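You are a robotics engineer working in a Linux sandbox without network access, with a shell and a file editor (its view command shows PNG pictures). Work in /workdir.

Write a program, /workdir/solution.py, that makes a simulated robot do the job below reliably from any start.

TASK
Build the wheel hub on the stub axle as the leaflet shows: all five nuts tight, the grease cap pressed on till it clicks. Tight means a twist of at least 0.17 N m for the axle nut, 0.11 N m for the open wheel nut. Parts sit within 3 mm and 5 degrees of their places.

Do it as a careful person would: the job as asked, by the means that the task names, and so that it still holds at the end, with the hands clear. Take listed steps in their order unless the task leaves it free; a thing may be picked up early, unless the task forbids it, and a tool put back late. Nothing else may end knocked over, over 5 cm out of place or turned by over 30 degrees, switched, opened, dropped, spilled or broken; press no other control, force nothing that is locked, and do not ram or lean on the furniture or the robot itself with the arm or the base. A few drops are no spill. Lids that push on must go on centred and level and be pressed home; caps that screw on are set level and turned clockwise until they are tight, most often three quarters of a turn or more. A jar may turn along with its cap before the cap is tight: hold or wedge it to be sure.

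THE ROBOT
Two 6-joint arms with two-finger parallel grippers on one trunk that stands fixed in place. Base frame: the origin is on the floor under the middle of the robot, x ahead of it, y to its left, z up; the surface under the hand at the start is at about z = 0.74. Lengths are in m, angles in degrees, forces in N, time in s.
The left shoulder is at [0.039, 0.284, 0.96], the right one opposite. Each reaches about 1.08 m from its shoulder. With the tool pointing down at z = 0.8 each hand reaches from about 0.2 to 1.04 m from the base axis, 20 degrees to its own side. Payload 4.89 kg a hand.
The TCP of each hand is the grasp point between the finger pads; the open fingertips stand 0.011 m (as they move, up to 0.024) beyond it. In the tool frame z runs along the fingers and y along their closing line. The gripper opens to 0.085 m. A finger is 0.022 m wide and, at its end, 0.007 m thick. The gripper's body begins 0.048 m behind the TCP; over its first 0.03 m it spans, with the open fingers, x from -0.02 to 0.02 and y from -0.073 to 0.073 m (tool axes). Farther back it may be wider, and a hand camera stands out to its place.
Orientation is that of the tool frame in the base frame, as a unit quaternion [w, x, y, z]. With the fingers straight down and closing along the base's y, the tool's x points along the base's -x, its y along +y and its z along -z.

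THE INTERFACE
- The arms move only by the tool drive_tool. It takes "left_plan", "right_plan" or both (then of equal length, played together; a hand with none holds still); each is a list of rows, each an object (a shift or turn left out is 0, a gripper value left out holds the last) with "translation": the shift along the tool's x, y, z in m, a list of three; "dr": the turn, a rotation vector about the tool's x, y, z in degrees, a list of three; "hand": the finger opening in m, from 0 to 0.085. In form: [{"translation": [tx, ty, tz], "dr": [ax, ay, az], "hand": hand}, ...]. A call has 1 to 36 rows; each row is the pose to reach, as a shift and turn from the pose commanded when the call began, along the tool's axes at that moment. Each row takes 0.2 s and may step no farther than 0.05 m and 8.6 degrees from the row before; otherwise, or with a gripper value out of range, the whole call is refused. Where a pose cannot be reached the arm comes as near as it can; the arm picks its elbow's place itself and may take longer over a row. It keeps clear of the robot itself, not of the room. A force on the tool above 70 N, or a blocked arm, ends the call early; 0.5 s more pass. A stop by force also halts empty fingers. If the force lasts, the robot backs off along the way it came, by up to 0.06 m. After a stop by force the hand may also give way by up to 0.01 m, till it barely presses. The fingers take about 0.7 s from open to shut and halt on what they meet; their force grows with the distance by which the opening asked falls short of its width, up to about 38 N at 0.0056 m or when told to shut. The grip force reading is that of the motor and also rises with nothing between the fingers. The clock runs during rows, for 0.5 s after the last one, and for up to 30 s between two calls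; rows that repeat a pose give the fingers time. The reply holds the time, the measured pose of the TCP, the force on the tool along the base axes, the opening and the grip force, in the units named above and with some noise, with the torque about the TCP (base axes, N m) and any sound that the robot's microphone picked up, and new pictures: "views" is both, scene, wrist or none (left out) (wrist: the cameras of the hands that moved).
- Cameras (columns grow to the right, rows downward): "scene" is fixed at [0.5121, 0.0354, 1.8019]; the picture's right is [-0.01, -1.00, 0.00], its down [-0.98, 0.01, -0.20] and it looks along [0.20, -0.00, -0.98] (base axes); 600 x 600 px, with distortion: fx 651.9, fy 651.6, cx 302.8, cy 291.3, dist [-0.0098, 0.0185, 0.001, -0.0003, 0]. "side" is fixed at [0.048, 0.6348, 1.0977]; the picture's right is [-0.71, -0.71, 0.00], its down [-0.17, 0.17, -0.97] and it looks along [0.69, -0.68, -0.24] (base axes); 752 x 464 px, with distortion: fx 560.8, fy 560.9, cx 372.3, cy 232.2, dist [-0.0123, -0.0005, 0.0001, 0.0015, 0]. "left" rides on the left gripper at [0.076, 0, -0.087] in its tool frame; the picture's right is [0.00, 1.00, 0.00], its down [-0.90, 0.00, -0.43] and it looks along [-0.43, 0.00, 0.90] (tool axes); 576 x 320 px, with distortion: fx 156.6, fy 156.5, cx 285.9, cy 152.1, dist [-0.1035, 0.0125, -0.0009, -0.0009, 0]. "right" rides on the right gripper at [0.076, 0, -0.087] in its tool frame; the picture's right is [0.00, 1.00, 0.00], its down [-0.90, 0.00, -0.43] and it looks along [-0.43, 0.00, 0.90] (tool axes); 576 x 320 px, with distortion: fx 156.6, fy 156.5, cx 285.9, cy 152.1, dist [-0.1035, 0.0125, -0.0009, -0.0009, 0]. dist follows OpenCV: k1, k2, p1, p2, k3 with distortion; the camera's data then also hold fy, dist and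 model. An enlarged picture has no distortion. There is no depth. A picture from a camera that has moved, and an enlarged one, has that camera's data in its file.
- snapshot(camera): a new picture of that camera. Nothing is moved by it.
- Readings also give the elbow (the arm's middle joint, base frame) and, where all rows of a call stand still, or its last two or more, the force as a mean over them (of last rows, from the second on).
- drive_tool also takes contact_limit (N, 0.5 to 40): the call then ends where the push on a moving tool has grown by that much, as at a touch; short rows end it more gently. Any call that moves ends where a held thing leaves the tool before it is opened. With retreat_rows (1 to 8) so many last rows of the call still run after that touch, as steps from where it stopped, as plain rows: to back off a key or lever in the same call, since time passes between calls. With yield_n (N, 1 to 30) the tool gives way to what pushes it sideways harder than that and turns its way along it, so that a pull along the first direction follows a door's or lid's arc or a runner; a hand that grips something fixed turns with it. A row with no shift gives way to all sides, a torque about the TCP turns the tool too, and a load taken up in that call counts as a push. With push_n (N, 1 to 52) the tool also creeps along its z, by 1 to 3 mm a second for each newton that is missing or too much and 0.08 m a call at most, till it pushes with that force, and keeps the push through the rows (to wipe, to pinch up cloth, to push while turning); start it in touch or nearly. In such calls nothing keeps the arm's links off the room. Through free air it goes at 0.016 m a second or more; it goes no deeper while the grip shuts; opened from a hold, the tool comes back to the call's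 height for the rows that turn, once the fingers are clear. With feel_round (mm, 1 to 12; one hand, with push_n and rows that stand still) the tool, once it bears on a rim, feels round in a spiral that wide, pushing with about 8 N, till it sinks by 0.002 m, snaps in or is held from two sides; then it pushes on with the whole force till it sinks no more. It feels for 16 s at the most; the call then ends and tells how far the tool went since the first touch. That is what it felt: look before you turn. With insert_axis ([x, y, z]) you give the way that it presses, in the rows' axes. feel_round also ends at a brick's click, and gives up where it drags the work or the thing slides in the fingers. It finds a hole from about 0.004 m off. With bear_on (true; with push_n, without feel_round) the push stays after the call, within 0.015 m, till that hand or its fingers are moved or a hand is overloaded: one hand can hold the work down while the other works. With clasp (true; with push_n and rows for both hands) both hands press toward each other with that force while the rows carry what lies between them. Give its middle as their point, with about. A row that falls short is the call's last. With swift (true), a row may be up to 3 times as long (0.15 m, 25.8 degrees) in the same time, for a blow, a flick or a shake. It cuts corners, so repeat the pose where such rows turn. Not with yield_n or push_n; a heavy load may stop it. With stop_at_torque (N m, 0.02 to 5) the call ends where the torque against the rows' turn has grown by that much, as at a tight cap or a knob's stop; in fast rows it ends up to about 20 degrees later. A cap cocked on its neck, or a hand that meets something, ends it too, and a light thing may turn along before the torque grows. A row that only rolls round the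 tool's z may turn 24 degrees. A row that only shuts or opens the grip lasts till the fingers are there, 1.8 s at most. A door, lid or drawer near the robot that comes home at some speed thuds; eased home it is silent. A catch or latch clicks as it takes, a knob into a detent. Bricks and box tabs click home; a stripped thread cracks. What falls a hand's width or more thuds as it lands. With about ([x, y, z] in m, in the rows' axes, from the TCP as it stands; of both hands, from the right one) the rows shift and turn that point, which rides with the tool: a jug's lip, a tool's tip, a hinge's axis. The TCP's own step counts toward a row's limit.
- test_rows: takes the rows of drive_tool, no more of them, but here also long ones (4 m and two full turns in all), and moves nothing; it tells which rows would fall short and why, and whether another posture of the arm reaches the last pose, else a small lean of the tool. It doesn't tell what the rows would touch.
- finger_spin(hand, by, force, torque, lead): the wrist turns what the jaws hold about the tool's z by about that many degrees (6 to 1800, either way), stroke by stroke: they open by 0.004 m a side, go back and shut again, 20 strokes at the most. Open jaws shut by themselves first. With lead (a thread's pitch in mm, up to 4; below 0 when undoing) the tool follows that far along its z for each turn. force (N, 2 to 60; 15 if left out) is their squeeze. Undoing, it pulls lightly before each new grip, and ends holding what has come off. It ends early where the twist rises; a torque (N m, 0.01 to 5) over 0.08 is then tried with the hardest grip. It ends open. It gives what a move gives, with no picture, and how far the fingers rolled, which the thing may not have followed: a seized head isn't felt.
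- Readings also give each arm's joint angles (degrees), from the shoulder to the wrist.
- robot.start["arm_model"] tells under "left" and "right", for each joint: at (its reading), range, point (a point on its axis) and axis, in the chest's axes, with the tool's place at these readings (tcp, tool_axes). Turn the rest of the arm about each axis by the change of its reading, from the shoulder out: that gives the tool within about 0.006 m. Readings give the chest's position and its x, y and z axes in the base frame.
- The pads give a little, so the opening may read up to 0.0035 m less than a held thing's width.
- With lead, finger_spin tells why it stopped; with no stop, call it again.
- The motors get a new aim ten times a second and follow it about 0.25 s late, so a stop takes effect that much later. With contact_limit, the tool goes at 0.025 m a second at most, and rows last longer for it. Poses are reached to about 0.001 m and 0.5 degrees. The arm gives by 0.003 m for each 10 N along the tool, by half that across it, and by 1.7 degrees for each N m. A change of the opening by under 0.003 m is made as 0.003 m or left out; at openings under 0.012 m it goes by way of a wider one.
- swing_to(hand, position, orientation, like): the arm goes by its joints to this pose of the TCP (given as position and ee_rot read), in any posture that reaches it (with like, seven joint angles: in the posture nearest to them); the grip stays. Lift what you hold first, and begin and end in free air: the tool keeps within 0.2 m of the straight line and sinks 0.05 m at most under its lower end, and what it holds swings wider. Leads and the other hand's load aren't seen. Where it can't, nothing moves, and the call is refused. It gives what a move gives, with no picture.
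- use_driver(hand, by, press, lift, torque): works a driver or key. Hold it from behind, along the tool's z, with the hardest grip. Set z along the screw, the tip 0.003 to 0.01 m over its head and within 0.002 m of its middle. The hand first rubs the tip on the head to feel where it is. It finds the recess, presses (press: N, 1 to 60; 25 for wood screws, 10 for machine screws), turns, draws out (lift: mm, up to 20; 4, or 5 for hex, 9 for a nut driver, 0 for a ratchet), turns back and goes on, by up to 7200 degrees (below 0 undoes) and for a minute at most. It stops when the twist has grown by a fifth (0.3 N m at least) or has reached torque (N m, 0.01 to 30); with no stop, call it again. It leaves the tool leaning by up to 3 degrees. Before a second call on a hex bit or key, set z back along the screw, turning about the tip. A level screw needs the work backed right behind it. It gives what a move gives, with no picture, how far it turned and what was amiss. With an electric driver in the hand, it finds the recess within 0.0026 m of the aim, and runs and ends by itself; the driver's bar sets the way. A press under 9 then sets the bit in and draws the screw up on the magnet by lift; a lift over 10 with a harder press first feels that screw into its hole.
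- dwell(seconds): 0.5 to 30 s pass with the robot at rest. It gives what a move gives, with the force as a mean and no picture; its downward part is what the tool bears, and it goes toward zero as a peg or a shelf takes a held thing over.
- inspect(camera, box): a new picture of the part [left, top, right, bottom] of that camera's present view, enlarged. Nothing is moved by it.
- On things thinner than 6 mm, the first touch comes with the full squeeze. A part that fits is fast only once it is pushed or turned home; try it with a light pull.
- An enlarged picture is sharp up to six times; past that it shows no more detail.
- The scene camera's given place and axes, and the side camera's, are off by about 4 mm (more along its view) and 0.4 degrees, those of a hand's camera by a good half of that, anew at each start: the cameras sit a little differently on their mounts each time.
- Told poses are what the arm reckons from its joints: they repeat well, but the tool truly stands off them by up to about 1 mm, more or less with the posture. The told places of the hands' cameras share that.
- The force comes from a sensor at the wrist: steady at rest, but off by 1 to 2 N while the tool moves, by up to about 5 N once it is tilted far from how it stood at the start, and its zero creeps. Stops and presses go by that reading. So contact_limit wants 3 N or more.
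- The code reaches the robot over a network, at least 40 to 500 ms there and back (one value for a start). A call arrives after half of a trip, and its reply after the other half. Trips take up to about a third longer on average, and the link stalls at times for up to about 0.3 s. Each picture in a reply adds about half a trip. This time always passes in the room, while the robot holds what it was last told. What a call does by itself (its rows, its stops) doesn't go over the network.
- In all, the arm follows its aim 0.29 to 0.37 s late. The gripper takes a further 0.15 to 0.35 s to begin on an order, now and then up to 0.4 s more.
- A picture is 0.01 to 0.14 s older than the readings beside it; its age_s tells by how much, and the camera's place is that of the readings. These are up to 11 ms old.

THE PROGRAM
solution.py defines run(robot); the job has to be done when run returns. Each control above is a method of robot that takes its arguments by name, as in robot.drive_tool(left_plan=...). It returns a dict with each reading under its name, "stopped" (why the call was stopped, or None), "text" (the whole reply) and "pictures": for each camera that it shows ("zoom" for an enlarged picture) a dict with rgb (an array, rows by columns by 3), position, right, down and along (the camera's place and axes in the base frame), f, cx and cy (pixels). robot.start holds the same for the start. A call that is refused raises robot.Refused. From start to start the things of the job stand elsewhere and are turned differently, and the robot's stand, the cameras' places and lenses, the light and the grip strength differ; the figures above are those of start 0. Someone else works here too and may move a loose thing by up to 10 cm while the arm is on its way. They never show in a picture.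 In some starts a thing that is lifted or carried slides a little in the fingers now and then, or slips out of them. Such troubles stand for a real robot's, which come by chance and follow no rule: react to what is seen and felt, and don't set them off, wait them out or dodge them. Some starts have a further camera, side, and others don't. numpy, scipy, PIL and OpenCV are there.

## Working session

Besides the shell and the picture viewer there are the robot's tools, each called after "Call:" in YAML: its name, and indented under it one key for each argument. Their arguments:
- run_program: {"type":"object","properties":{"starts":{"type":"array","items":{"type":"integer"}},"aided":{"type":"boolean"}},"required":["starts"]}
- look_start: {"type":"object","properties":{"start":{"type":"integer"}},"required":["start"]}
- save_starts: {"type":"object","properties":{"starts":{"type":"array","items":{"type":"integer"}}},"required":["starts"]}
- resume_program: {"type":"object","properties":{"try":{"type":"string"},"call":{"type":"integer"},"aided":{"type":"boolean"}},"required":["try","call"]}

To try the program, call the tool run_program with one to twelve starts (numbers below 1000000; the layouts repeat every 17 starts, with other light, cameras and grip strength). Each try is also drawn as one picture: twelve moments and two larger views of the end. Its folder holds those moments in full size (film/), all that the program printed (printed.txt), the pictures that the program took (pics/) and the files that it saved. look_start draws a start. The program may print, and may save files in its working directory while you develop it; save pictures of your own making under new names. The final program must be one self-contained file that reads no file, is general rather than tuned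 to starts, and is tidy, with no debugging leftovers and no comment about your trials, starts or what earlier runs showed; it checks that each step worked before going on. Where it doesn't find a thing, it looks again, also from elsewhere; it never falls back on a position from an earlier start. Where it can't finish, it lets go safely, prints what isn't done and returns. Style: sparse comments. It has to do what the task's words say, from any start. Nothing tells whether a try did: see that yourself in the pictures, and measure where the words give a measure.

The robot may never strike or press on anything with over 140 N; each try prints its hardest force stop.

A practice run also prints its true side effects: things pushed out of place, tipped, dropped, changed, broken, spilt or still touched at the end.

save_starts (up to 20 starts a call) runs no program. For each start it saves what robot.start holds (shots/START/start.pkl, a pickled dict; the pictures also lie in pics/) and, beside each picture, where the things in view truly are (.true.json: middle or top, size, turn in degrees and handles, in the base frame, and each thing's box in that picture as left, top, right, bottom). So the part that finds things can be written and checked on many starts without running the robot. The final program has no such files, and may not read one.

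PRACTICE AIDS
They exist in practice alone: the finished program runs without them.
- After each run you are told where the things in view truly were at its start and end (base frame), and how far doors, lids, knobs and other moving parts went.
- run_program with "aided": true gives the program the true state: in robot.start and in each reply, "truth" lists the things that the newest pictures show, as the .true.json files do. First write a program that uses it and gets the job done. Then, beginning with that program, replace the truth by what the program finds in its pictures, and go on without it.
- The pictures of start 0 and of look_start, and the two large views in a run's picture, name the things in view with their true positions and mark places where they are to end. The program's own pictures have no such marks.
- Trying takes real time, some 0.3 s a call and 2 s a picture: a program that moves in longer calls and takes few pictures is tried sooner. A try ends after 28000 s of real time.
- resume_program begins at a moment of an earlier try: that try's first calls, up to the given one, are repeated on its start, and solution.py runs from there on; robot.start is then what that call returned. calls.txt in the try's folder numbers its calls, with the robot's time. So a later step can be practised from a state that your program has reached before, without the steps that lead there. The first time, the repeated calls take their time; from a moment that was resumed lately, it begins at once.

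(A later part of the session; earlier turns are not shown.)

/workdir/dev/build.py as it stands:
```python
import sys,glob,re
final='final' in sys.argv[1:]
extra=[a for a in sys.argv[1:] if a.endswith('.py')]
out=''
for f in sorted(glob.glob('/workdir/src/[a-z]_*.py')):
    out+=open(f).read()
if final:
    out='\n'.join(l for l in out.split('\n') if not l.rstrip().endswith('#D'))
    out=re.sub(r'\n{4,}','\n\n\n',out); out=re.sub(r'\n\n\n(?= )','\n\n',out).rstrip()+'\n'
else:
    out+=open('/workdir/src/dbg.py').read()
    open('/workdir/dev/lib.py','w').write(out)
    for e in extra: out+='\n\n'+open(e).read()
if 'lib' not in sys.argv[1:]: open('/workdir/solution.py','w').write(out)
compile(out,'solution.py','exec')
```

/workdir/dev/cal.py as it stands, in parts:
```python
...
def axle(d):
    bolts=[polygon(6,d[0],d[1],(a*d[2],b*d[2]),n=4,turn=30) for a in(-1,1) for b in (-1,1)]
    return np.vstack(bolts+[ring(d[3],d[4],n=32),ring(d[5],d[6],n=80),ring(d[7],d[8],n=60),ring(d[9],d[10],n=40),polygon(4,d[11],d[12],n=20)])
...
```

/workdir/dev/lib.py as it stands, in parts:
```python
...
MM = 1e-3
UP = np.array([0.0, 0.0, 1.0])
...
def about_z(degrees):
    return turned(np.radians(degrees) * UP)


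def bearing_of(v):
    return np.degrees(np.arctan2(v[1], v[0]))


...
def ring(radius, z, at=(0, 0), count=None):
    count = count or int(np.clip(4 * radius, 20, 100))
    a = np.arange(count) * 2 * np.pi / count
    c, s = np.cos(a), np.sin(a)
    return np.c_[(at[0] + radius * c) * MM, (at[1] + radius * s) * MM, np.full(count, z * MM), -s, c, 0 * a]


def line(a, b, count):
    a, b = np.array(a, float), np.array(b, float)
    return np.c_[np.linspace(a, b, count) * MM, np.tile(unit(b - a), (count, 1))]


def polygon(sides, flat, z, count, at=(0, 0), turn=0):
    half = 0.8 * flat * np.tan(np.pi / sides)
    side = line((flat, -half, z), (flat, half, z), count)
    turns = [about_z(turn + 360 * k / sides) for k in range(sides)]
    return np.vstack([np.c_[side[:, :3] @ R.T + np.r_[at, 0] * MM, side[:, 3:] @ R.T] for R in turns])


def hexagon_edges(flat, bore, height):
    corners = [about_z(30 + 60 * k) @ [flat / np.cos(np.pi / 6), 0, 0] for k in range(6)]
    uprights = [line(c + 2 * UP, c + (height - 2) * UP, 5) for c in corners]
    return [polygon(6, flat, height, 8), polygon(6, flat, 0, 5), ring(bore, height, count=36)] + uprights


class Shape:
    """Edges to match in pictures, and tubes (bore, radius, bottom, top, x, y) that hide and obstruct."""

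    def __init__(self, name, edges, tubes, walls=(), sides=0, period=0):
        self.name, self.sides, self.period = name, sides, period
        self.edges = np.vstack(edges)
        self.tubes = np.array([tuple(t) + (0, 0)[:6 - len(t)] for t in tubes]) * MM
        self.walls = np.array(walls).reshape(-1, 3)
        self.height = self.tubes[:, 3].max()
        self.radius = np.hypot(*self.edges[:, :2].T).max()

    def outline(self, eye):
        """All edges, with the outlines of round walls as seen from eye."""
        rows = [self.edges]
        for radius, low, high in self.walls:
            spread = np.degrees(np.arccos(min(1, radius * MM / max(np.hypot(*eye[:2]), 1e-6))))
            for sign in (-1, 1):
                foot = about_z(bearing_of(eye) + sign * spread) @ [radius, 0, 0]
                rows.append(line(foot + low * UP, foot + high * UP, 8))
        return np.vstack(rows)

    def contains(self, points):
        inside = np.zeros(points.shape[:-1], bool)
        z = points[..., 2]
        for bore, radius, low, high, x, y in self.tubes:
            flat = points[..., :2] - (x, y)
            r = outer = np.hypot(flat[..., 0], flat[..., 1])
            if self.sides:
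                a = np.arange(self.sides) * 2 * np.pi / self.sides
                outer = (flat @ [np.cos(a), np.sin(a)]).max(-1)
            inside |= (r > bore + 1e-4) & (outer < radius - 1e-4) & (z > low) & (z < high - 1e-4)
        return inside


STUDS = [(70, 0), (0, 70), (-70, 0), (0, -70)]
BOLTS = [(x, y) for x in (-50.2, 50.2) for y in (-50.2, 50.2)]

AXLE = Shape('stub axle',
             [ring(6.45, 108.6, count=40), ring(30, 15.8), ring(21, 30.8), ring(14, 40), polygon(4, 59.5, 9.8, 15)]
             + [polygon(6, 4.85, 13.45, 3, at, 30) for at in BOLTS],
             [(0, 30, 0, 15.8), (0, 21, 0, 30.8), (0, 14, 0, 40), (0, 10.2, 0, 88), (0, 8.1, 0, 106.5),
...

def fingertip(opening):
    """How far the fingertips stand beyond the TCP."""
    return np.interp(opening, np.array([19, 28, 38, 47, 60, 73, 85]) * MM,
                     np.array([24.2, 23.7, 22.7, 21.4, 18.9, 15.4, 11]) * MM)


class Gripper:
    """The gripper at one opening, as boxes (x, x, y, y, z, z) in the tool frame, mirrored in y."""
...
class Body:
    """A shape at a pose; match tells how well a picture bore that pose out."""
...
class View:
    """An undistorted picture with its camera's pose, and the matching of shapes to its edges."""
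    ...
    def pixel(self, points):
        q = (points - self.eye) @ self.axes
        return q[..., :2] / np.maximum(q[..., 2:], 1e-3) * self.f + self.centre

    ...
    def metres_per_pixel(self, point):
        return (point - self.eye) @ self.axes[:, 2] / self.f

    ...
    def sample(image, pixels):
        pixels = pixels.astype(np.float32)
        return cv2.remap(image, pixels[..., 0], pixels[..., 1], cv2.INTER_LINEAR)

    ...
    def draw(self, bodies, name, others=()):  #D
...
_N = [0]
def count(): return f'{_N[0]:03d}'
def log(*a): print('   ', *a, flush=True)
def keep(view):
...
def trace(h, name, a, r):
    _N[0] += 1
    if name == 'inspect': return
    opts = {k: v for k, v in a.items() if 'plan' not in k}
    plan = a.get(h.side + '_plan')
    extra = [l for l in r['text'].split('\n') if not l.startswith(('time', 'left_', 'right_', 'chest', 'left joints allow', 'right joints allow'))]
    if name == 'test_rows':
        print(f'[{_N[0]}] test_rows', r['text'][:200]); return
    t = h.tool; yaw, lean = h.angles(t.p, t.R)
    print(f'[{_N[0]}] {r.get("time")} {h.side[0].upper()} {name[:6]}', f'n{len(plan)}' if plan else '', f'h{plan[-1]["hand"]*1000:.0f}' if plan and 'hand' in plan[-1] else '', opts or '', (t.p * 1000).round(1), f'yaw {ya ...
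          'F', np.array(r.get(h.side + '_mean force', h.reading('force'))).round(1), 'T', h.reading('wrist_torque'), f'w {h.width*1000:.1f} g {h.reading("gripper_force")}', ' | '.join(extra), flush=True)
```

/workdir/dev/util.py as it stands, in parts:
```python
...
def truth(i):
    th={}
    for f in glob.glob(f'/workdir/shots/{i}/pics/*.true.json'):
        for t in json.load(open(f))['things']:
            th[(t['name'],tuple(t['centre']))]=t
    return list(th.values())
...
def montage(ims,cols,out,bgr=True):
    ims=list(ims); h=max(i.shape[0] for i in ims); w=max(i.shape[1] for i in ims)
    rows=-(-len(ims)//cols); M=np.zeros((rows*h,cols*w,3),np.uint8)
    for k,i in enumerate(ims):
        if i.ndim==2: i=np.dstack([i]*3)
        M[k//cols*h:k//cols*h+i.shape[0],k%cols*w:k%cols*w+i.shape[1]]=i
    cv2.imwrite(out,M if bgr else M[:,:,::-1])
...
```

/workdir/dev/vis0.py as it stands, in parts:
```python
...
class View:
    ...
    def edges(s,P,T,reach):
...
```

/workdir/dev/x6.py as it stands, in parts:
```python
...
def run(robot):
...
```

```bash
cd /workdir; ls runs; ls runs/012* | tr '\n' ' '; cat runs/012*/printed.txt | cut -c1-200
```

```text
002_start4
003_start0
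004_start0
005_start0
006_start0
007_start0
008_start0
009_start0
010_start0
011_start0
012_start17
012_start18
012_start19
012_start20
012_start21
012_start22
012_start23
012_start24
012_start25
012_start26
012_start27
012_start28
runs/012_start17: calls.txt dbg_001_fingers.jpg dbg_002_fingers.jpg film film.png pics printed.txt solution.py truth.pkl view_001.pkl view_002.pkl view_005.pkl view_006.pkl view_007.pkl view_008.pkl view_009.pkl view_010.pkl view_011.pkl view_012.pkl view_013.pkl view_014.pkl view_015.pkl view_016.pkl view_017.pkl view_018.pkl view_019.pkl view_020.pkl view_021.pkl view_023.pkl view_024.pkl view_025.pkl view_026.pkl  runs/012_start18: calls.txt dbg_001_fingers.jpg dbg_002_fingers.jpg film film.png pics printed.txt solution.py truth.pkl view_001.pkl view_002.pkl view_005.pkl view_006.pkl view_007.pkl view_008.pkl view_009.pkl view_010.pkl view_011.pkl view_012.pkl view_013.pkl view_014.pkl view_015.pkl view_016.pkl view_017.pkl view_018.pkl view_019.pkl view_020.pkl view_021.pkl view_023.pkl view_024.pkl view_025.pkl view_026.pkl  runs/012_start19: calls.txt dbg_001_fingers.jpg dbg_002_fingers.jpg film film.png pics printed.txt solution.py truth.pkl view_001.pkl view_002.pkl view_005.pkl view_006.pkl view_007.pkl view_008.pkl view_009.pkl view_010.pkl view_011.pkl view_012.pkl view_013.pkl view_014.pkl view_015.pkl view_016.pkl view_017.pkl view_018.pkl view_019.pkl view_020.pkl view_021.pkl view_023.pkl view_024.pkl view_025.pkl view_026.pkl  runs/012_start20: calls.txt dbg_001_fingers.jpg dbg_002_fingers.jpg film film.png pics printed.txt solution.py truth.pkl view_001.pkl view_002.pkl view_005.pkl view_006.pkl view_007.pkl view_008.pkl view_009.pkl view_010.pkl view_011.pkl view_012.pkl view_013.pkl view_014.pkl view_015.pkl view_016.pkl view_017.pkl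 view_019.pkl view_020.pkl view_021.pkl view_022.pkl  runs/012_start21: calls.txt dbg_001_fingers.jpg dbg_002_fingers.jpg film film.png pics printed.txt solution.py truth.pkl view_001.pkl view_002.pkl view_005.pkl view_006.pkl view_007.pkl view_008.pkl view_009.pkl view_010.pkl view_011.pkl view_012.pkl view_013.pkl view_014.pkl view_015.pkl view_016.pkl view_017.pkl view_018.pkl view_019.pkl view_020.pkl view_021.pkl view_023.pkl view_024.pkl view_025.pkl view_026.pkl  runs/012_start22: calls.txt dbg_001_fingers.jpg dbg_002_fingers.jpg film film.png pics printed.txt solution.py truth.pkl view_001.pkl view_002.pkl view_005.pkl view_006.pkl view_007.pkl view_008.pkl view_009.pkl view_010.pkl view_011.pkl view_012.pkl view_013.pkl view_014.pkl view_015.pkl view_016.pkl view_017.pkl view_019.pkl view_020.pkl view_021.pkl view_022.pkl  runs/012_start23: calls.txt dbg_001_fingers.jpg dbg_002_fingers.jpg film film.png pics printed.txt solution.py truth.pkl view_001.pkl view_002.pkl view_005.pkl view_006.pkl view_007.pkl view_008.pkl view_009.pkl view_010.pkl view_011.pkl view_012.pkl view_013.pkl view_014.pkl view_015.pkl view_016.pkl view_017.pkl view_018.pkl view_019.pkl view_020.pkl view_021.pkl view_023.pkl view_024.pkl view_025.pkl view_026.pkl  runs/012_start24: calls.txt dbg_001_fingers.jpg dbg_002_fingers.jpg film film.png pics printed.txt solution.py truth.pkl view_001.pkl view_002.pkl view_005.pkl view_006.pkl view_007.pkl view_008.pkl view_009.pkl view_010.pkl view_011.pkl view_012.pkl view_013.pkl view_014.pkl view_015.pkl view_016.pkl view_017.pkl view_018.pkl view_019.pkl view_020.pkl view_021.pkl view_023.pkl view_024.pkl view_025.pkl view_026.pkl  runs/012_start25: calls.txt dbg_001_fingers.jpg dbg_002_fingers.jpg film film.png pics printed.txt solution.py truth.pkl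 view_001.pkl view_002.pkl view_005.pkl view_006.pkl view_007.pkl view_008.pkl view_009.pkl view_010.pkl view_011.pkl view_012.pkl view_013.pkl view_014.pkl view_015.pkl view_016.pkl view_017.pkl view_018.pkl view_019.pkl view_020.pkl view_021.pkl view_023.pkl view_024.pkl view_025.pkl view_026.pkl  runs/012_start26: calls.txt dbg_001_fingers.jpg dbg_002_fingers.jpg film film.png pics printed.txt solution.py truth.pkl view_001.pkl view_002.pkl view_005.pkl view_006.pkl view_007.pkl view_008.pkl view_009.pkl view_010.pkl view_011.pkl view_012.pkl view_013.pkl view_014.pkl view_015.pkl view_016.pkl view_017.pkl view_019.pkl view_020.pkl view_021.pkl view_022.pkl  runs/012_start27: calls.txt dbg_001_fingers.jpg dbg_002_fingers.jpg film film.png pics printed.txt solution.py truth.pkl view_001.pkl view_002.pkl view_005.pkl view_006.pkl view_007.pkl view_008.pkl view_009.pkl view_010.pkl view_011.pkl view_012.pkl view_013.pkl view_014.pkl view_015.pkl view_016.pkl view_017.pkl view_018.pkl view_019.pkl view_020.pkl view_021.pkl view_023.pkl view_024.pkl view_025.pkl view_026.pkl  runs/012_start28: calls.txt dbg_001_fingers.jpg dbg_002_fingers.jpg film film.png pics printed.txt solution.py truth.pkl view_001.pkl view_002.pkl view_005.pkl view_006.pkl view_007.pkl view_008.pkl view_009.pkl view_010.pkl view_011.pkl view_012.pkl view_013.pkl view_014.pkl view_015.pkl view_016.pkl view_017.pkl view_018.pkl view_019.pkl view_020.pkl view_021.pkl view_023.pkl view_024.pkl view_025.pkl view_026.pkl <tool [ 612.9  200.7 1060.9] yaw -179.7 lean [0.1 0.1] m 0.00> <tool [ 557.8 -244.4 1114.8] yaw 179.9 lean [-0.  -0.1] m 0.00>
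    mount left [-0.74 -2.62  3.33] [-0.02  0.03  0.02] 0.9913793103448276
    mount right [ 4.49  3.17 -3.43] [-0.09 -0.02  0.04] 1.0
[3] 3.5 R drive_ n12   [ 320.  -549.8 1000.2] yaw -0.1 [-0.  -0.1] F [ 0.4  0.2 -0.1] T [-0.01  0.05  0.01] w 85.3 g 0.1 
[4] 6.8 L drive_ n13   [319.3 549.6 999.7] yaw -0.1 [ 0.1 -0. ] F [ 0.6 -0.1  0.1] T [0.03 0.07 0.  ] w 85.3 g 0.0 
[22] 14.4 L drive_ n17   [700.3  50.3 980.4] yaw -0.1 [0.1 0.1] F [0.3 0.1 0.2] T [-0.02  0.05 -0.03] w 85.3 g 0.0 
<tool [ 665.9  283.6 1078.4] yaw -180.0 lean [0.1 0.1] m 0.00> <tool [ 539.4 -152.5 1052.6] yaw 180.0 lean [ 0. -0.] m 0.00>
    mount left [-2.32  0.69  0.08] [-0.12  0.05  0.1 ] 0.9396551724137931
    mount right [-0.7   0.36  0.91] [ 0.01  0.05 -0.04] 0.9913793103448276
[3] 5.0 R drive_ n13   [ 319.9 -549.5  999.6] yaw 0.0 [ 0.1 -0.1] F [ 0.5  0.6 -0.3] T [-0.08  0.07 -0.01] w 85.3 g 0.0 
[4] 8.7 L drive_ n13   [320.5 549.7 999.4] yaw 0.0 [0.  0.1] F [ 0.5 -0.8  0.1] T [ 0.13  0.08 -0.01] w 85.3 g 0.1 
[22] 25.6 L drive_ n17   [699.8  50.3 979.9] yaw 0.0 [0.2 0.1] F [ 0.1 -0.3  0.2] T [ 0.05  0.02 -0.02] w 85.3 g 0.0 
<tool [ 575.8  218.8 1082.4] yaw 179.9 lean [ 0. -0.] m 0.00> <tool [ 585.  -280.5 1106.1] yaw 180.0 lean [ 0. -0.] m 0.00>
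    mount left [ 0.9  -1.96 -4.11] [ 0.02 -0.01  0.01] 1.0
    mount right [ 0.06  0.84 -4.5 ] [-0.01  0.02  0.02] 0.9827586206896551
[3] 3.5 R drive_ n11   [ 319.6 -549.8 1000.3] yaw -0.0 [ 0. -0.] F [ 0.3  0.2 -0.6] T [0.   0.04 0.01] w 85.3 g 0.1 
[4] 6.7 L drive_ n12   [319.7 550.  999.5] yaw -0.2 [-0.1 -0.1] F [-0.1 -1.9 -0.2] T [ 0.3  -0.02  0.01] w 85.3 g 0.0 
[22] 14.7 L drive_ n17   [700.7  50.1 979.4] yaw -0.2 [ 0. -0.] F [-0.2 -0.1 -0.3] T [ 0.03 -0.04  0.01] w 85.3 g 0.1 
<tool [ 679.2  328.5 1029.5] yaw 180.0 lean [ 0.1 -0.1] m 0.00> <tool [ 580.3 -169.2 1123.9] yaw 180.0 lean [ 0. -0.] m 0.00>
    mount left [-1.51  0.08 -0.46] [-0.02  0.03  0.06] 1.0
    mount right [ 0.27  1.27 -1.34] [-0.1   0.06  0.08] 1.0
[3] 3.8 R drive_ n13   [ 319.9 -549.5 1000.1] yaw 0.0 [ 0.1 -0. ] F [0.2 0.5 0. ] T [-0.1   0.04  0.  ] w 85.1 g 0.1 
[4] 6.9 L drive_ n12   [319.2 550.2 999.4] yaw -0.0 [ 0.1 -0.1] F [-1.   0.1 -0.2] T [ 0.   -0.14 -0.01] w 85.1 g 0.1 
[18] 13.8 L drive_ n17   [699.8  49.9 980.1] yaw -0.0 [ 0.  -0.1] F [-0.9  0.2  0. ] T [-0.04 -0.12  0.  ] w 85.1 g 0.0 
<tool [ 539.2  153.9 1083.5] yaw 180.0 lean [ 0. -0.] m 0.00> <tool [ 586.6 -431.7 1038.4] yaw 180.0 lean [ 0. -0.] m 0.00>
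    mount left [-1.55 -0.2  -0.09] [ 0.17  0.03 -0.21] 1.0
    mount right [-2.38  0.14 -0.21] [-0.02  0.01 -0.05] 1.0
[3] 3.9 R drive_ n9   [ 319.9 -549.3  999.5] yaw -0.0 [ 0.  -0.1] F [ 0.1 -0.8  0.1] T [ 0.12  0.01 -0.01] w 85.1 g 0.1 
[4] 7.5 L drive_ n13   [319.5 549.9 999.4] yaw 0.0 [-0.1 -0. ] F [ 0.  -0.1  0. ] T [0.02 0.   0.01] w 85.1 g 0.0 
[22] 21.6 L drive_ n17   [699.6  49.5 979.9] yaw 0.0 [ 0. -0.] F [-0.3  0.3  0.3] T [-0.05 -0.05  0.01] w 85.1 g 0.0 
<tool [ 573.9  243.7 1052. ] yaw 180.0 lean [ 0. -0.] m 0.00> <tool [ 707.6 -306.6 1028.8] yaw 180.0 lean [ 0. -0.] m 0.00>
    mount left [-2.18  0.09  2.09] [-0.15  0.02  0.17] 0.9913793103448276
    mount right [-1.14  2.89  1.29] [ 0.05  0.03 -0.05] 1.0
[3] 3.9 R drive_ n13   [ 320.1 -549.3 1000.3] yaw 0.0 [ 0.  -0.1] F [0.6 1.  0.1] T [-0.13  0.09  0.01] w 85.3 g 0.0 
[4] 7.1 L drive_ n12   [319.8 549.6 999.8] yaw 0.0 [-0.1 -0. ] F [ 0.3 -0.4  0.1] T [0.05 0.04 0.  ] w 85.3 g 0.1 
[18] 14.1 L drive_ n17   [700.1  49.9 979.8] yaw 0.0 [0.  0.1] F [-0.9  0.1  0.1] T [-0.04 -0.13  0.  ] w 85.3 g 0.0 
<tool [ 498.1  256.1 1129.6] yaw 180.0 lean [ 0. -0.] m 0.00> <tool [ 638.2 -299.6 1099.8] yaw 180.0 lean [ 0. -0.] m 0.00>
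    mount left [ 0.84  1.47 -2.01] [-0.04  0.01  0.03] 1.0
    mount right [-1.11 -0.9   0.06] [ 0.14  0.01 -0.13] 0.9913793103448276
[3] 3.9 R drive_ n12   [ 319.7 -549.8 1000.6] yaw -0.0 [ 0. -0.] F [0.  0.4 0.2] T [-0.05  0.01  0.  ] w 85.1 g 0.0 
[4] 7.0 L drive_ n11   [ 319.8  549.2 1000.7] yaw 0.0 [-0.1 -0. ] F [ 0.4 -0.3  0.1] T [ 0.04  0.05 -0.01] w 85.1 g 0.2 
[22] 17.1 L drive_ n17   [699.6  49.8 978.9] yaw 0.0 [0.1 0.1] F [-0.6 -0.1  0.2] T [ 0.03 -0.08 -0.01] w 85.1 g 0.0 
<tool [ 539.9  152.8 1030. ] yaw 180.0 lean [ 0.  -0.1] m 0.00> <tool [ 492.4 -267.6 1106.7] yaw 179.9 lean [ 0. -0.] m 0.00>
    mount left [-3.13  0.22  1.24] [-0.04  0.03  0.01] 1.0
    mount right [1.16 0.25 1.  ] [ 0.04  0.05 -0.07] 1.0
[3] 3.4 R drive_ n10   [ 320.  -549.4  999.8] yaw -0.1 [ 0.1 -0. ] F [ 0.2  0.7 -0.8] T [-0.1   0.03  0.  ] w 85.1 g 0.0 
[4] 6.8 L drive_ n13   [ 319.4  549.4 1000. ] yaw 0.0 [ 0.  -0.1] F [0.  0.4 0.1] T [-0.06 -0.01  0.01] w 85.1 g 0.1 
[22] 16.7 L drive_ n17   [699.9  50.1 978.9] yaw 0.0 [ 0.1 -0.1] F [0.3 0.3 0.1] T [-0.03  0.03 -0.01] w 85.1 g 0.0 
<tool [ 498.9  255.8 1073.4] yaw -179.9 lean [ 0. -0.] m 0.00> <tool [ 540.3 -148.7 1084. ] yaw 180.0 lean [0.  0.1] m 0.00>
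    mount left [ 2.46 -1.94 -2.99] [ 0.06  0.02 -0.07] 1.0
    mount right [ 0.9  -1.27  2.05] [0.03 0.02 0.03] 0.9827586206896551
[3] 4.2 R drive_ n13   [ 320.  -549.2  999.7] yaw 0.0 [ 0.1 -0. ] F [ 0.4  0.8 -0.2] T [-0.12  0.07  0.01] w 85.1 g 0.1 
[4] 7.0 L drive_ n10   [ 320.2  549.4 1000.3] yaw 0.1 [ 0. -0.] F [-0.1 -0.2 -0.1] T [ 0.03 -0.03  0.01] w 85.1 g 0.0 
[22] 17.1 L drive_ n17   [698.7  49.8 979.6] yaw 0.1 [0.1 0. ] F [-0.3  0.4  0.2] T [-0.05 -0.05  0.  ] w 85.1 g 0.0 
<tool [ 510.3  232.3 1137.3] yaw 180.0 lean [ 0. -0.] m 0.00> <tool [ 588.  -303.2 1123.3] yaw 180.0 lean [ 0. -0.] m 0.00>
    mount left [-0.38  0.16  2.24] [-0.02  0.06  0.01] 0.9482758620689655
    mount right [-0.83 -0.47  1.05] [-0.08  0.03  0.02] 0.9741379310344828
[3] 3.9 R drive_ n11   [ 320.  -550.1 1000.3] yaw 0.0 [ 0. -0.] F [-0.3  0.3  0.1] T [-0.07 -0.03 -0.03] w 85.1 g 0.0 
[4] 7.0 L drive_ n11   [320.  549.7 999.5] yaw -0.0 [ 0.  -0.1] F [ 0.4 -0.3  0.1] T [0.04 0.04 0.01] w 85.1 g 0.1 
[18] 16.3 L drive_ n17   [699.5  50.5 979.9] yaw 0.0 [ 0. -0.] F [ 0.  -0.4  0. ] T [0.05 0.02 0.  ] w 85.1 g 0.0 
<tool [ 624.4  349.3 1121.2] yaw 180.0 lean [-0.1  0.1] m 0.00> <tool [ 643.6 -297.9 1067.6] yaw -179.9 lean [ 0. -0.] m 0.00>
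    mount left [-0.26 -0.89 -2.06] [ 0.04  0.04 -0.05] 1.0
    mount right [-3.02  1.54  3.16] [-0.05  0.04  0.07] 0.9396551724137931
[3] 4.5 R drive_ n12   [ 319.9 -549.1  999. ] yaw 0.1 [ 0.  -0.1] F [1.2 0.5 0.2] T [-0.07  0.18 -0.02] w 85.2 g 0.1 
[4] 7.6 L drive_ n11   [319.5 549.5 999.7] yaw 0.0 [-0.2 -0.1] F [0.4 0.2 0.4] T [ 0.    0.07 -0.01] w 85.2 g 0.0 
[22] 22.3 L drive_ n17   [699.8  50.7 978.9] yaw 0.0 [0.  0.2] F [-0.1  0.4 -0.1] T [-0.03 -0.01  0.01] w 85.2 g 0.1 
<tool [ 553.9   85.1 1059. ] yaw 180.0 lean [ 0. -0.] m 0.00> <tool [ 656.3 -379.6 1055.1] yaw 180.0 lean [-0.1 -0. ] m 0.00>
    mount left [-4.35 -2.25  1.72] [-0.04  0.05  0.01] 0.9224137931034483
    mount right [ 1.95 -2.03 -3.44] [ 0.01 -0.04  0.01] 0.9827586206896551
[3] 3.5 R drive_ n11   [ 320.6 -549.9 1000. ] yaw 0.0 [-0.1 -0.1] F [ 0.3 -0.1  0.4] T [ 0.04  0.05 -0.01] w 85.1 g 0.1 
[4] 7.3 L drive_ n15   [319.2 550.  999.8] yaw 0.0 [-0.1 -0. ] F [ 0.7 -0.7  0.5] T [0.1  0.12 0.  ] w 85.1 g 0.2 
[22] 16.1 L drive_ n17   [699.7  49.9 979.5] yaw -0.0 [0.  0.1] F [0.5 0.3 0.1] T [-0.05  0.1   0.  ] w 85.1 g 0.2 
```

```bash
cd /workdir
python3 - <<'EOF'
s=open('src/dbg.py').read()
s=s.replace("def log(*a): print('   ', *a, flush=True)","_LOG = []\ndef out(*a):\n    if not _LOG: _LOG.append(open('log.txt', 'w'))\n    print(*a, file=_LOG[0], flush=True)\ndef log(*a): out('   ', *a)")
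s=s.replace("print(f'[{_N[0]}] test_rows'","out(f'[{_N[0]}] test_rows'").replace("    print(f'[{_N[0]}] {r.get","    out(f'[{_N[0]}] {r.get").replace("' | '.join(extra), flush=True)","' | '.join(extra).replace('the force on the tool changed by as much as was asked', 'CONTACT').split('; the commanded')[0])")
open('src/dbg.py','w').write(s)
EOF
cat >> dev/util.py <<'EOF'

def load_view(path, lib):
    s=pickle.load(open(path,'rb'))
    pic=dict(rgb=cv2.imdecode(s['rgb'],1),f=s['f'],cx=s['cx'],cy=s['cy'])
    v=lib.View(pic,s['eye'],s['axes']); v.name=path.split('view_')[1][:3]; v.tool=None
    if 'p' in s:
        v.tool=lib.Body(lib.Gripper(s['w']),s['p'],s['R']); v.blockers=[v.tool]
    return v
EOF
python3 dev/build.py lib; python3 - <<'EOF'
import sys; sys.path.insert(0,'/workdir/dev')
from util import *
import lib
ims=[]
for s in (18,21,23,27):
    T=pickle.load(open(f'runs/012_start{s}/truth.pkl','rb'))
    c=[t for t in T if t['name']=='axle nut'][0]['centre']
    vs=[load_view(f,lib) for f in sorted(glob.glob(f'runs/012_start{s}/view_*.pkl'))[3:]]
    v=min([v for v in vs if v.tool is None],key=lambda v:np.abs(v.pixel(np.array(c))-300).max())
    ims.append(v.rgb[:,:,::-1]); print(s,v.metres_per_pixel(np.array(c))*1000,v.grain)
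    if s==21: print([t for t in T if t['name'] in('leaflet','washer peg')])
montage(ims[:3],3,'/tmp/a.png')
EOF
```

```text
18 0.5663444343685204 2.34061336517334
21 0.5785215904691808 1.6277161836624146
[{'name': 'washer peg', 'centre': [0.565, -0.291, 0.751], 'size': [0.06, 0.06, 0.023], 'yaw': -68.0, 'tilt': 0, 'foot_top_z': [0.74, 0.763]}, {'name': 'leaflet', 'centre': [0.948, 0.188, 0.873], 'size': [0.42, 0.193, 0.265], 'yaw': -92.0, 'tilt': 0, 'foot_top_z': [0.74, 1.005]}]
23 0.505299102794295 1.5633960962295532
27 0.63447809707395 1.5
```

View /tmp/a.png

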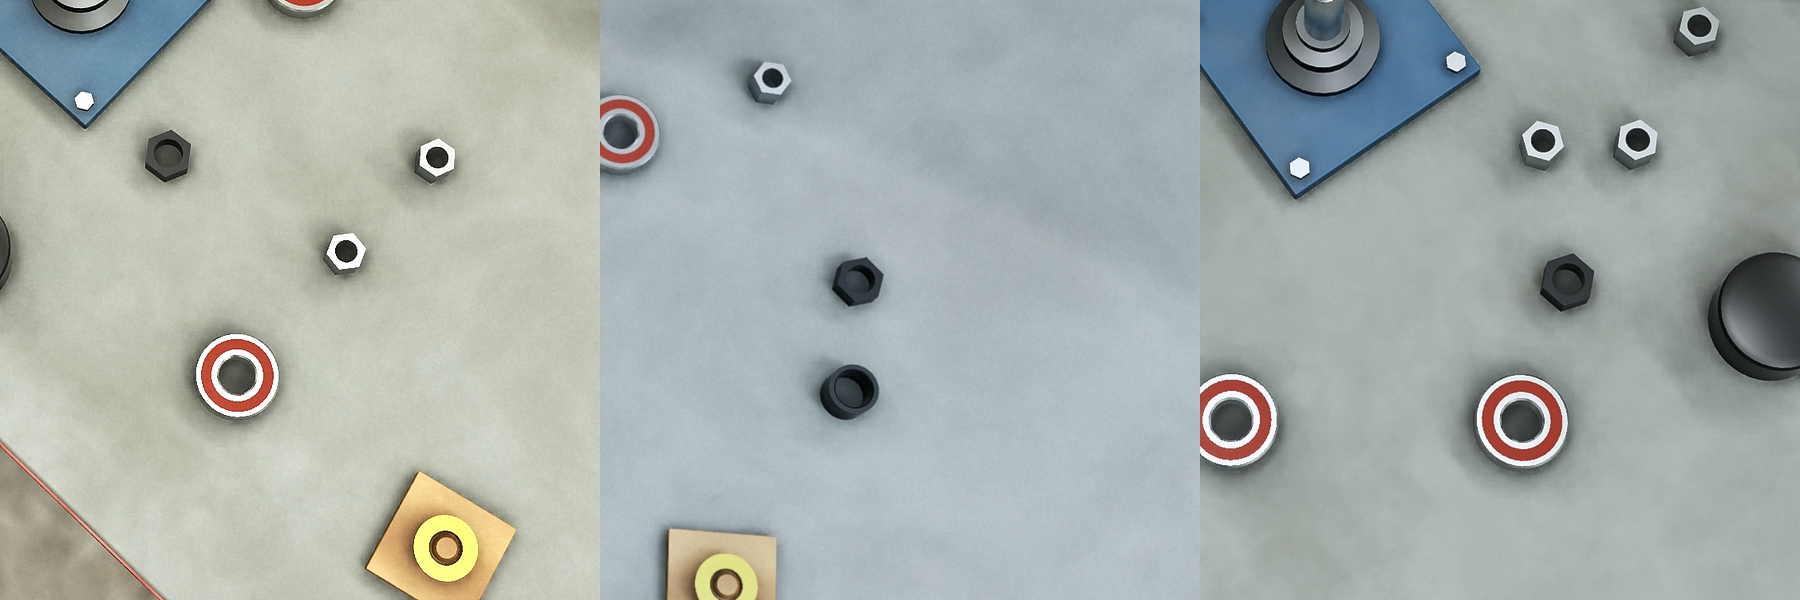

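```bash
cd /workdir; cat > dev/lf.py <<'EOF'
import sys; sys.path.insert(0,'/workdir/dev')
from util import *
import lib
from lib import *
ims=[]
for s in (21,27,17):
    T=pickle.load(open(f'runs/012_start{s}/truth.pkl','rb'))
    lf=[t for t in T if t['name']=='leaflet'][0]
    v=load_view(f'runs/012_start{s}/view_005.pkl',lib)
    R=about_z(lf['yaw']+90); c=np.r_[lf['centre'][:2],0.74]
    a=np.radians(float(sys.argv[1])); foot=c+R@[-0.0965,0,0]
    U,V=np.meshgrid(np.arange(0.25,-0.25,-0.001),np.arange(0.33,-0.03,-0.001))
    P=foot+U[...,None]*R[:,1]+V[...,None]*(R@[np.sin(a),0,np.cos(a)])
    im=v.sample(v.rgb,v.pixel(P))[:,:,::-1].copy()
    for u in (40,250,460): im[::6,u]=(0,0,255)
    for w in (330,33,130,230): im[w,::6]=(0,0,255)
    ims.append(im)
montage(ims,3,'/tmp/a.png')
EOF
python3 dev/lf.py 27
```

```text
(no output)
```

View /tmp/a.png

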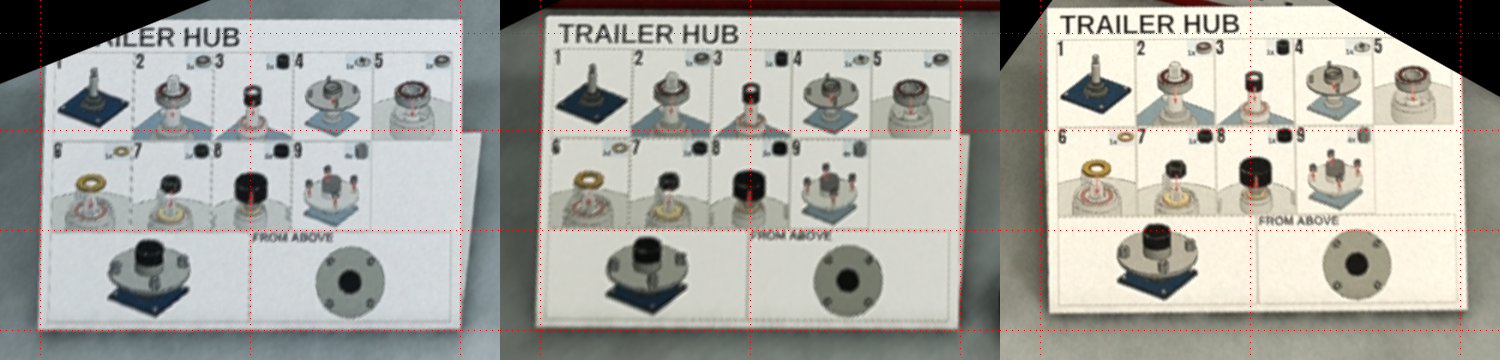

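```bash
cd /workdir; cp -r src src_old1; python3 - <<'EOF'
s=open('src/a_shapes.py').read()
a=s.index('class Shape:'); b=s.index('def fingertip(')
new='''class Shape:
    """Edges to match in pictures, and tubes (bore, radius, bottom, top, x, y) that hide and obstruct."""

    def __init__(self, name, edges, tubes, walls=(), sides=0, period=0, grip=(0, 0), reversible=True):
        self.name, self.sides, self.period, self.reversible = name, sides, period, reversible
        self.width, self.grip_height = np.array(grip) * MM
        self.edges = np.vstack(edges)
        self.tubes = np.array([tuple(t) + (0, 0)[:6 - len(t)] for t in tubes]) * MM
        self.walls = [tuple(w) + (0, 0)[:5 - len(w)] for w in walls]
        self.height = self.tubes[:, 3].max()
        self.radius = np.hypot(*self.edges[:, :2].T).max()

    def outline(self, eye):
        """All edges, with the outlines of round walls (radius, bottom, top, x, y) as seen from eye."""
        rows = [self.edges]
        for radius, low, high, x, y in self.walls:
            sight = eye[:2] / MM - (x, y)
            spread = np.degrees(np.arccos(min(1, radius / max(np.hypot(*sight), 1e-6))))
            for sign in (-1, 1):
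                foot = about_z(bearing_of(sight) + sign * spread) @ [radius, 0, 0] + (x, y, 0)
                rows.append(line(foot + low * UP, foot + high * UP, 12))
        return np.vstack(rows)

    def distance(self, points):
        """Roughly how far the points lie outside the shape; below 0 inside."""
        z, distances = points[..., 2], []
        for bore, radius, low, high, x, y in self.tubes:
            flat = points[..., :2] - (x, y)
            r = outer = np.hypot(flat[..., 0], flat[..., 1])
            if self.sides:
                a = np.arange(self.sides) * 2 * np.pi / self.sides
                outer = (flat @ [np.cos(a), np.sin(a)]).max(-1)
            distances.append(np.max([bore - r if bore else outer - radius, outer - radius, low - z, z - high], 0))
        return np.min(distances, 0)

    def contains(self, points):
        return self.distance(points) < -1e-4


class Tent(Shape):
    """A folded card that stands on its two long edges."""

    def __init__(self, name, length, depth, height):
        self.size = np.array([depth / 2, length / 2, height]) * MM
        corners = [(-depth / 2, length / 2, 0), (-depth / 2, -length / 2, 0),
                   (0, -length / 2, height), (0, length / 2, height)]
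        super().__init__(name, [line(corners[k - 1], corners[k], 40) for k in range(4)], [(0, 0, 0, height)])

    def distance(self, points):
        depth, length, height = self.size
        slope = (np.abs(points[..., 0]) * height + (points[..., 2] - height) * depth) / np.hypot(depth, height)
        return np.maximum(slope, np.abs(points[..., 1]) - length)


STUDS = [(70, 0), (0, 70), (-70, 0), (0, -70)]
BOLTS = [(x, y) for x in (-50.2, 50.2) for y in (-50.2, 50.2)]
RIM = ring(84.15, 0, (-70, 0), 400)

LEAFLET = Tent('leaflet', 420, 193, 265)
PEG = Shape('peg', [polygon(4, 30, 6, 12), ring(7.5, 23)], [(0, 30, 0, 6), (0, 7, 0, 23)], sides=4, period=90)
PLATE = Shape('plate', [polygon(4, 59.5, 9.8, 15)], [(0, 60, 0, 9.8)] + [(0, 5, 0, 13.4) + at for at in BOLTS],
              sides=4)
AXLE = Shape('stub axle',
             [ring(6.45, 108.6, count=40), ring(30, 15.8), ring(21, 30.8), ring(14, 40), PLATE.edges]
             + [polygon(6, 4.85, 13.45, 3, at, 30) for at in BOLTS],
             [(0, 30, 0, 15.8), (0, 21, 0, 30.8), (0, 14, 0, 40), (0, 10.2, 0, 88), (0, 8.1, 0, 106.5),
              (0, 6.4, 0, 108.6)], period=180)
BEARING = Shape('bearing',
                [ring(r, z, count=60) for r in (11.25, 14.2, 20, 22.5) for z in (0, 14)]
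                + [ring(23.5, 1, count=40)],
                [(10, 23.5, 1, 13), (11.2, 22.5, 0, 14)], walls=[(23.5, 2, 12)], grip=(47, 7))
SPACER = Shape('spacer', [ring(14, 22), ring(11.25, 22), ring(14, 0), ring(11.25, 0)],
               [(11.2, 14, 0, 22), (10.2, 14, 1, 21)], walls=[(14, 2, 20)], grip=(28, 8))
HUB = Shape('hub',
            [ring(84.15, 22.3), ring(26.73, 52, count=50), ring(24.75, 52, count=70), ring(28.9, 44, count=50),
             ring(28.9, 22.3, count=50), ring(18.84, 35.7)] + [ring(4.44, 44.8, at) for at in STUDS],
            [(18.8, 84.1, 15, 22.3), (18.8, 28.9, 0, 35.7), (23.6, 28.9, 0, 44), (23.6, 26.7, 0, 50.7),
             (24.7, 26.7, 0, 52)] + [(0, 5.7, 22, 43) + at for at in STUDS],
            walls=[(5.8, 24, 42) + at for at in STUDS], period=90, grip=(58, 30), reversible=False)
STUD = Shape('stud', [ring(4.44, 22.5, count=30), ring(5.8, 0, count=30), RIM[RIM[:, 0] > 0.009]],
             [(0, 5.7, 0, 21), (0, 4.4, 0, 22.5)], walls=[(5.8, 2, 20)])
WASHER = Shape('washer', [ring(17.05, 3.5), ring(9.1, 3.5), ring(17.05, 0, count=40)], [(9, 17.05, 0, 3.5)],
               grip=(34, -1))
AXLE_NUT = Shape('axle nut', hexagon_edges(12, 8.3, 14), [(8.3, 12, 0, 14)], sides=6, period=60, grip=(24, 4))
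CAP = Shape('grease cap', [ring(28.9, 29.5), ring(30, 27.4), ring(30, 0), ring(27, 0)],
            [(26.8, 30, 0, 27.4), (0, 28.7, 27, 29.5), (0, 18, 27, 32)], walls=[(30, 2, 25)], grip=(60, 12),
            reversible=False)
WHEEL_NUT = Shape('wheel nut', hexagon_edges(9.5, 6.3, 19), [(6.3, 9.5, 0, 19)], sides=6, period=60, grip=(19, 9))


'''
s=s[:a]+new+s[b:]
open('src/a_shapes.py','w').write(s)
EOF
python3 - <<'EOF'
import sys; sys.path.insert(0,'/workdir/dev')
import subprocess; subprocess.run('python3 dev/build.py lib',shell=True)
from util import *
import lib
from lib import *
ims=[]
for f,b in [('runs/008_start0/view_051.pkl',None),('runs/008_start0/view_057.pkl',None),('runs/011_start0/view_015.pkl',None)]:
    v=load_view(f,lib)
    if '015' in f: bs=[Body(STUD,[.6595,.0665,.8022],about_z(208))]
    else: bs=[Body(PEG,[.6756,-.2149,.74],about_z(-114))]
    os_=__import__('os'); os_.chdir('/tmp'); im=v.draw(bs,'x'); os_.chdir('/workdir'); ims.append(im)
montage(ims,3,'/tmp/a.png')
EOF
```

```text
(no output)
```

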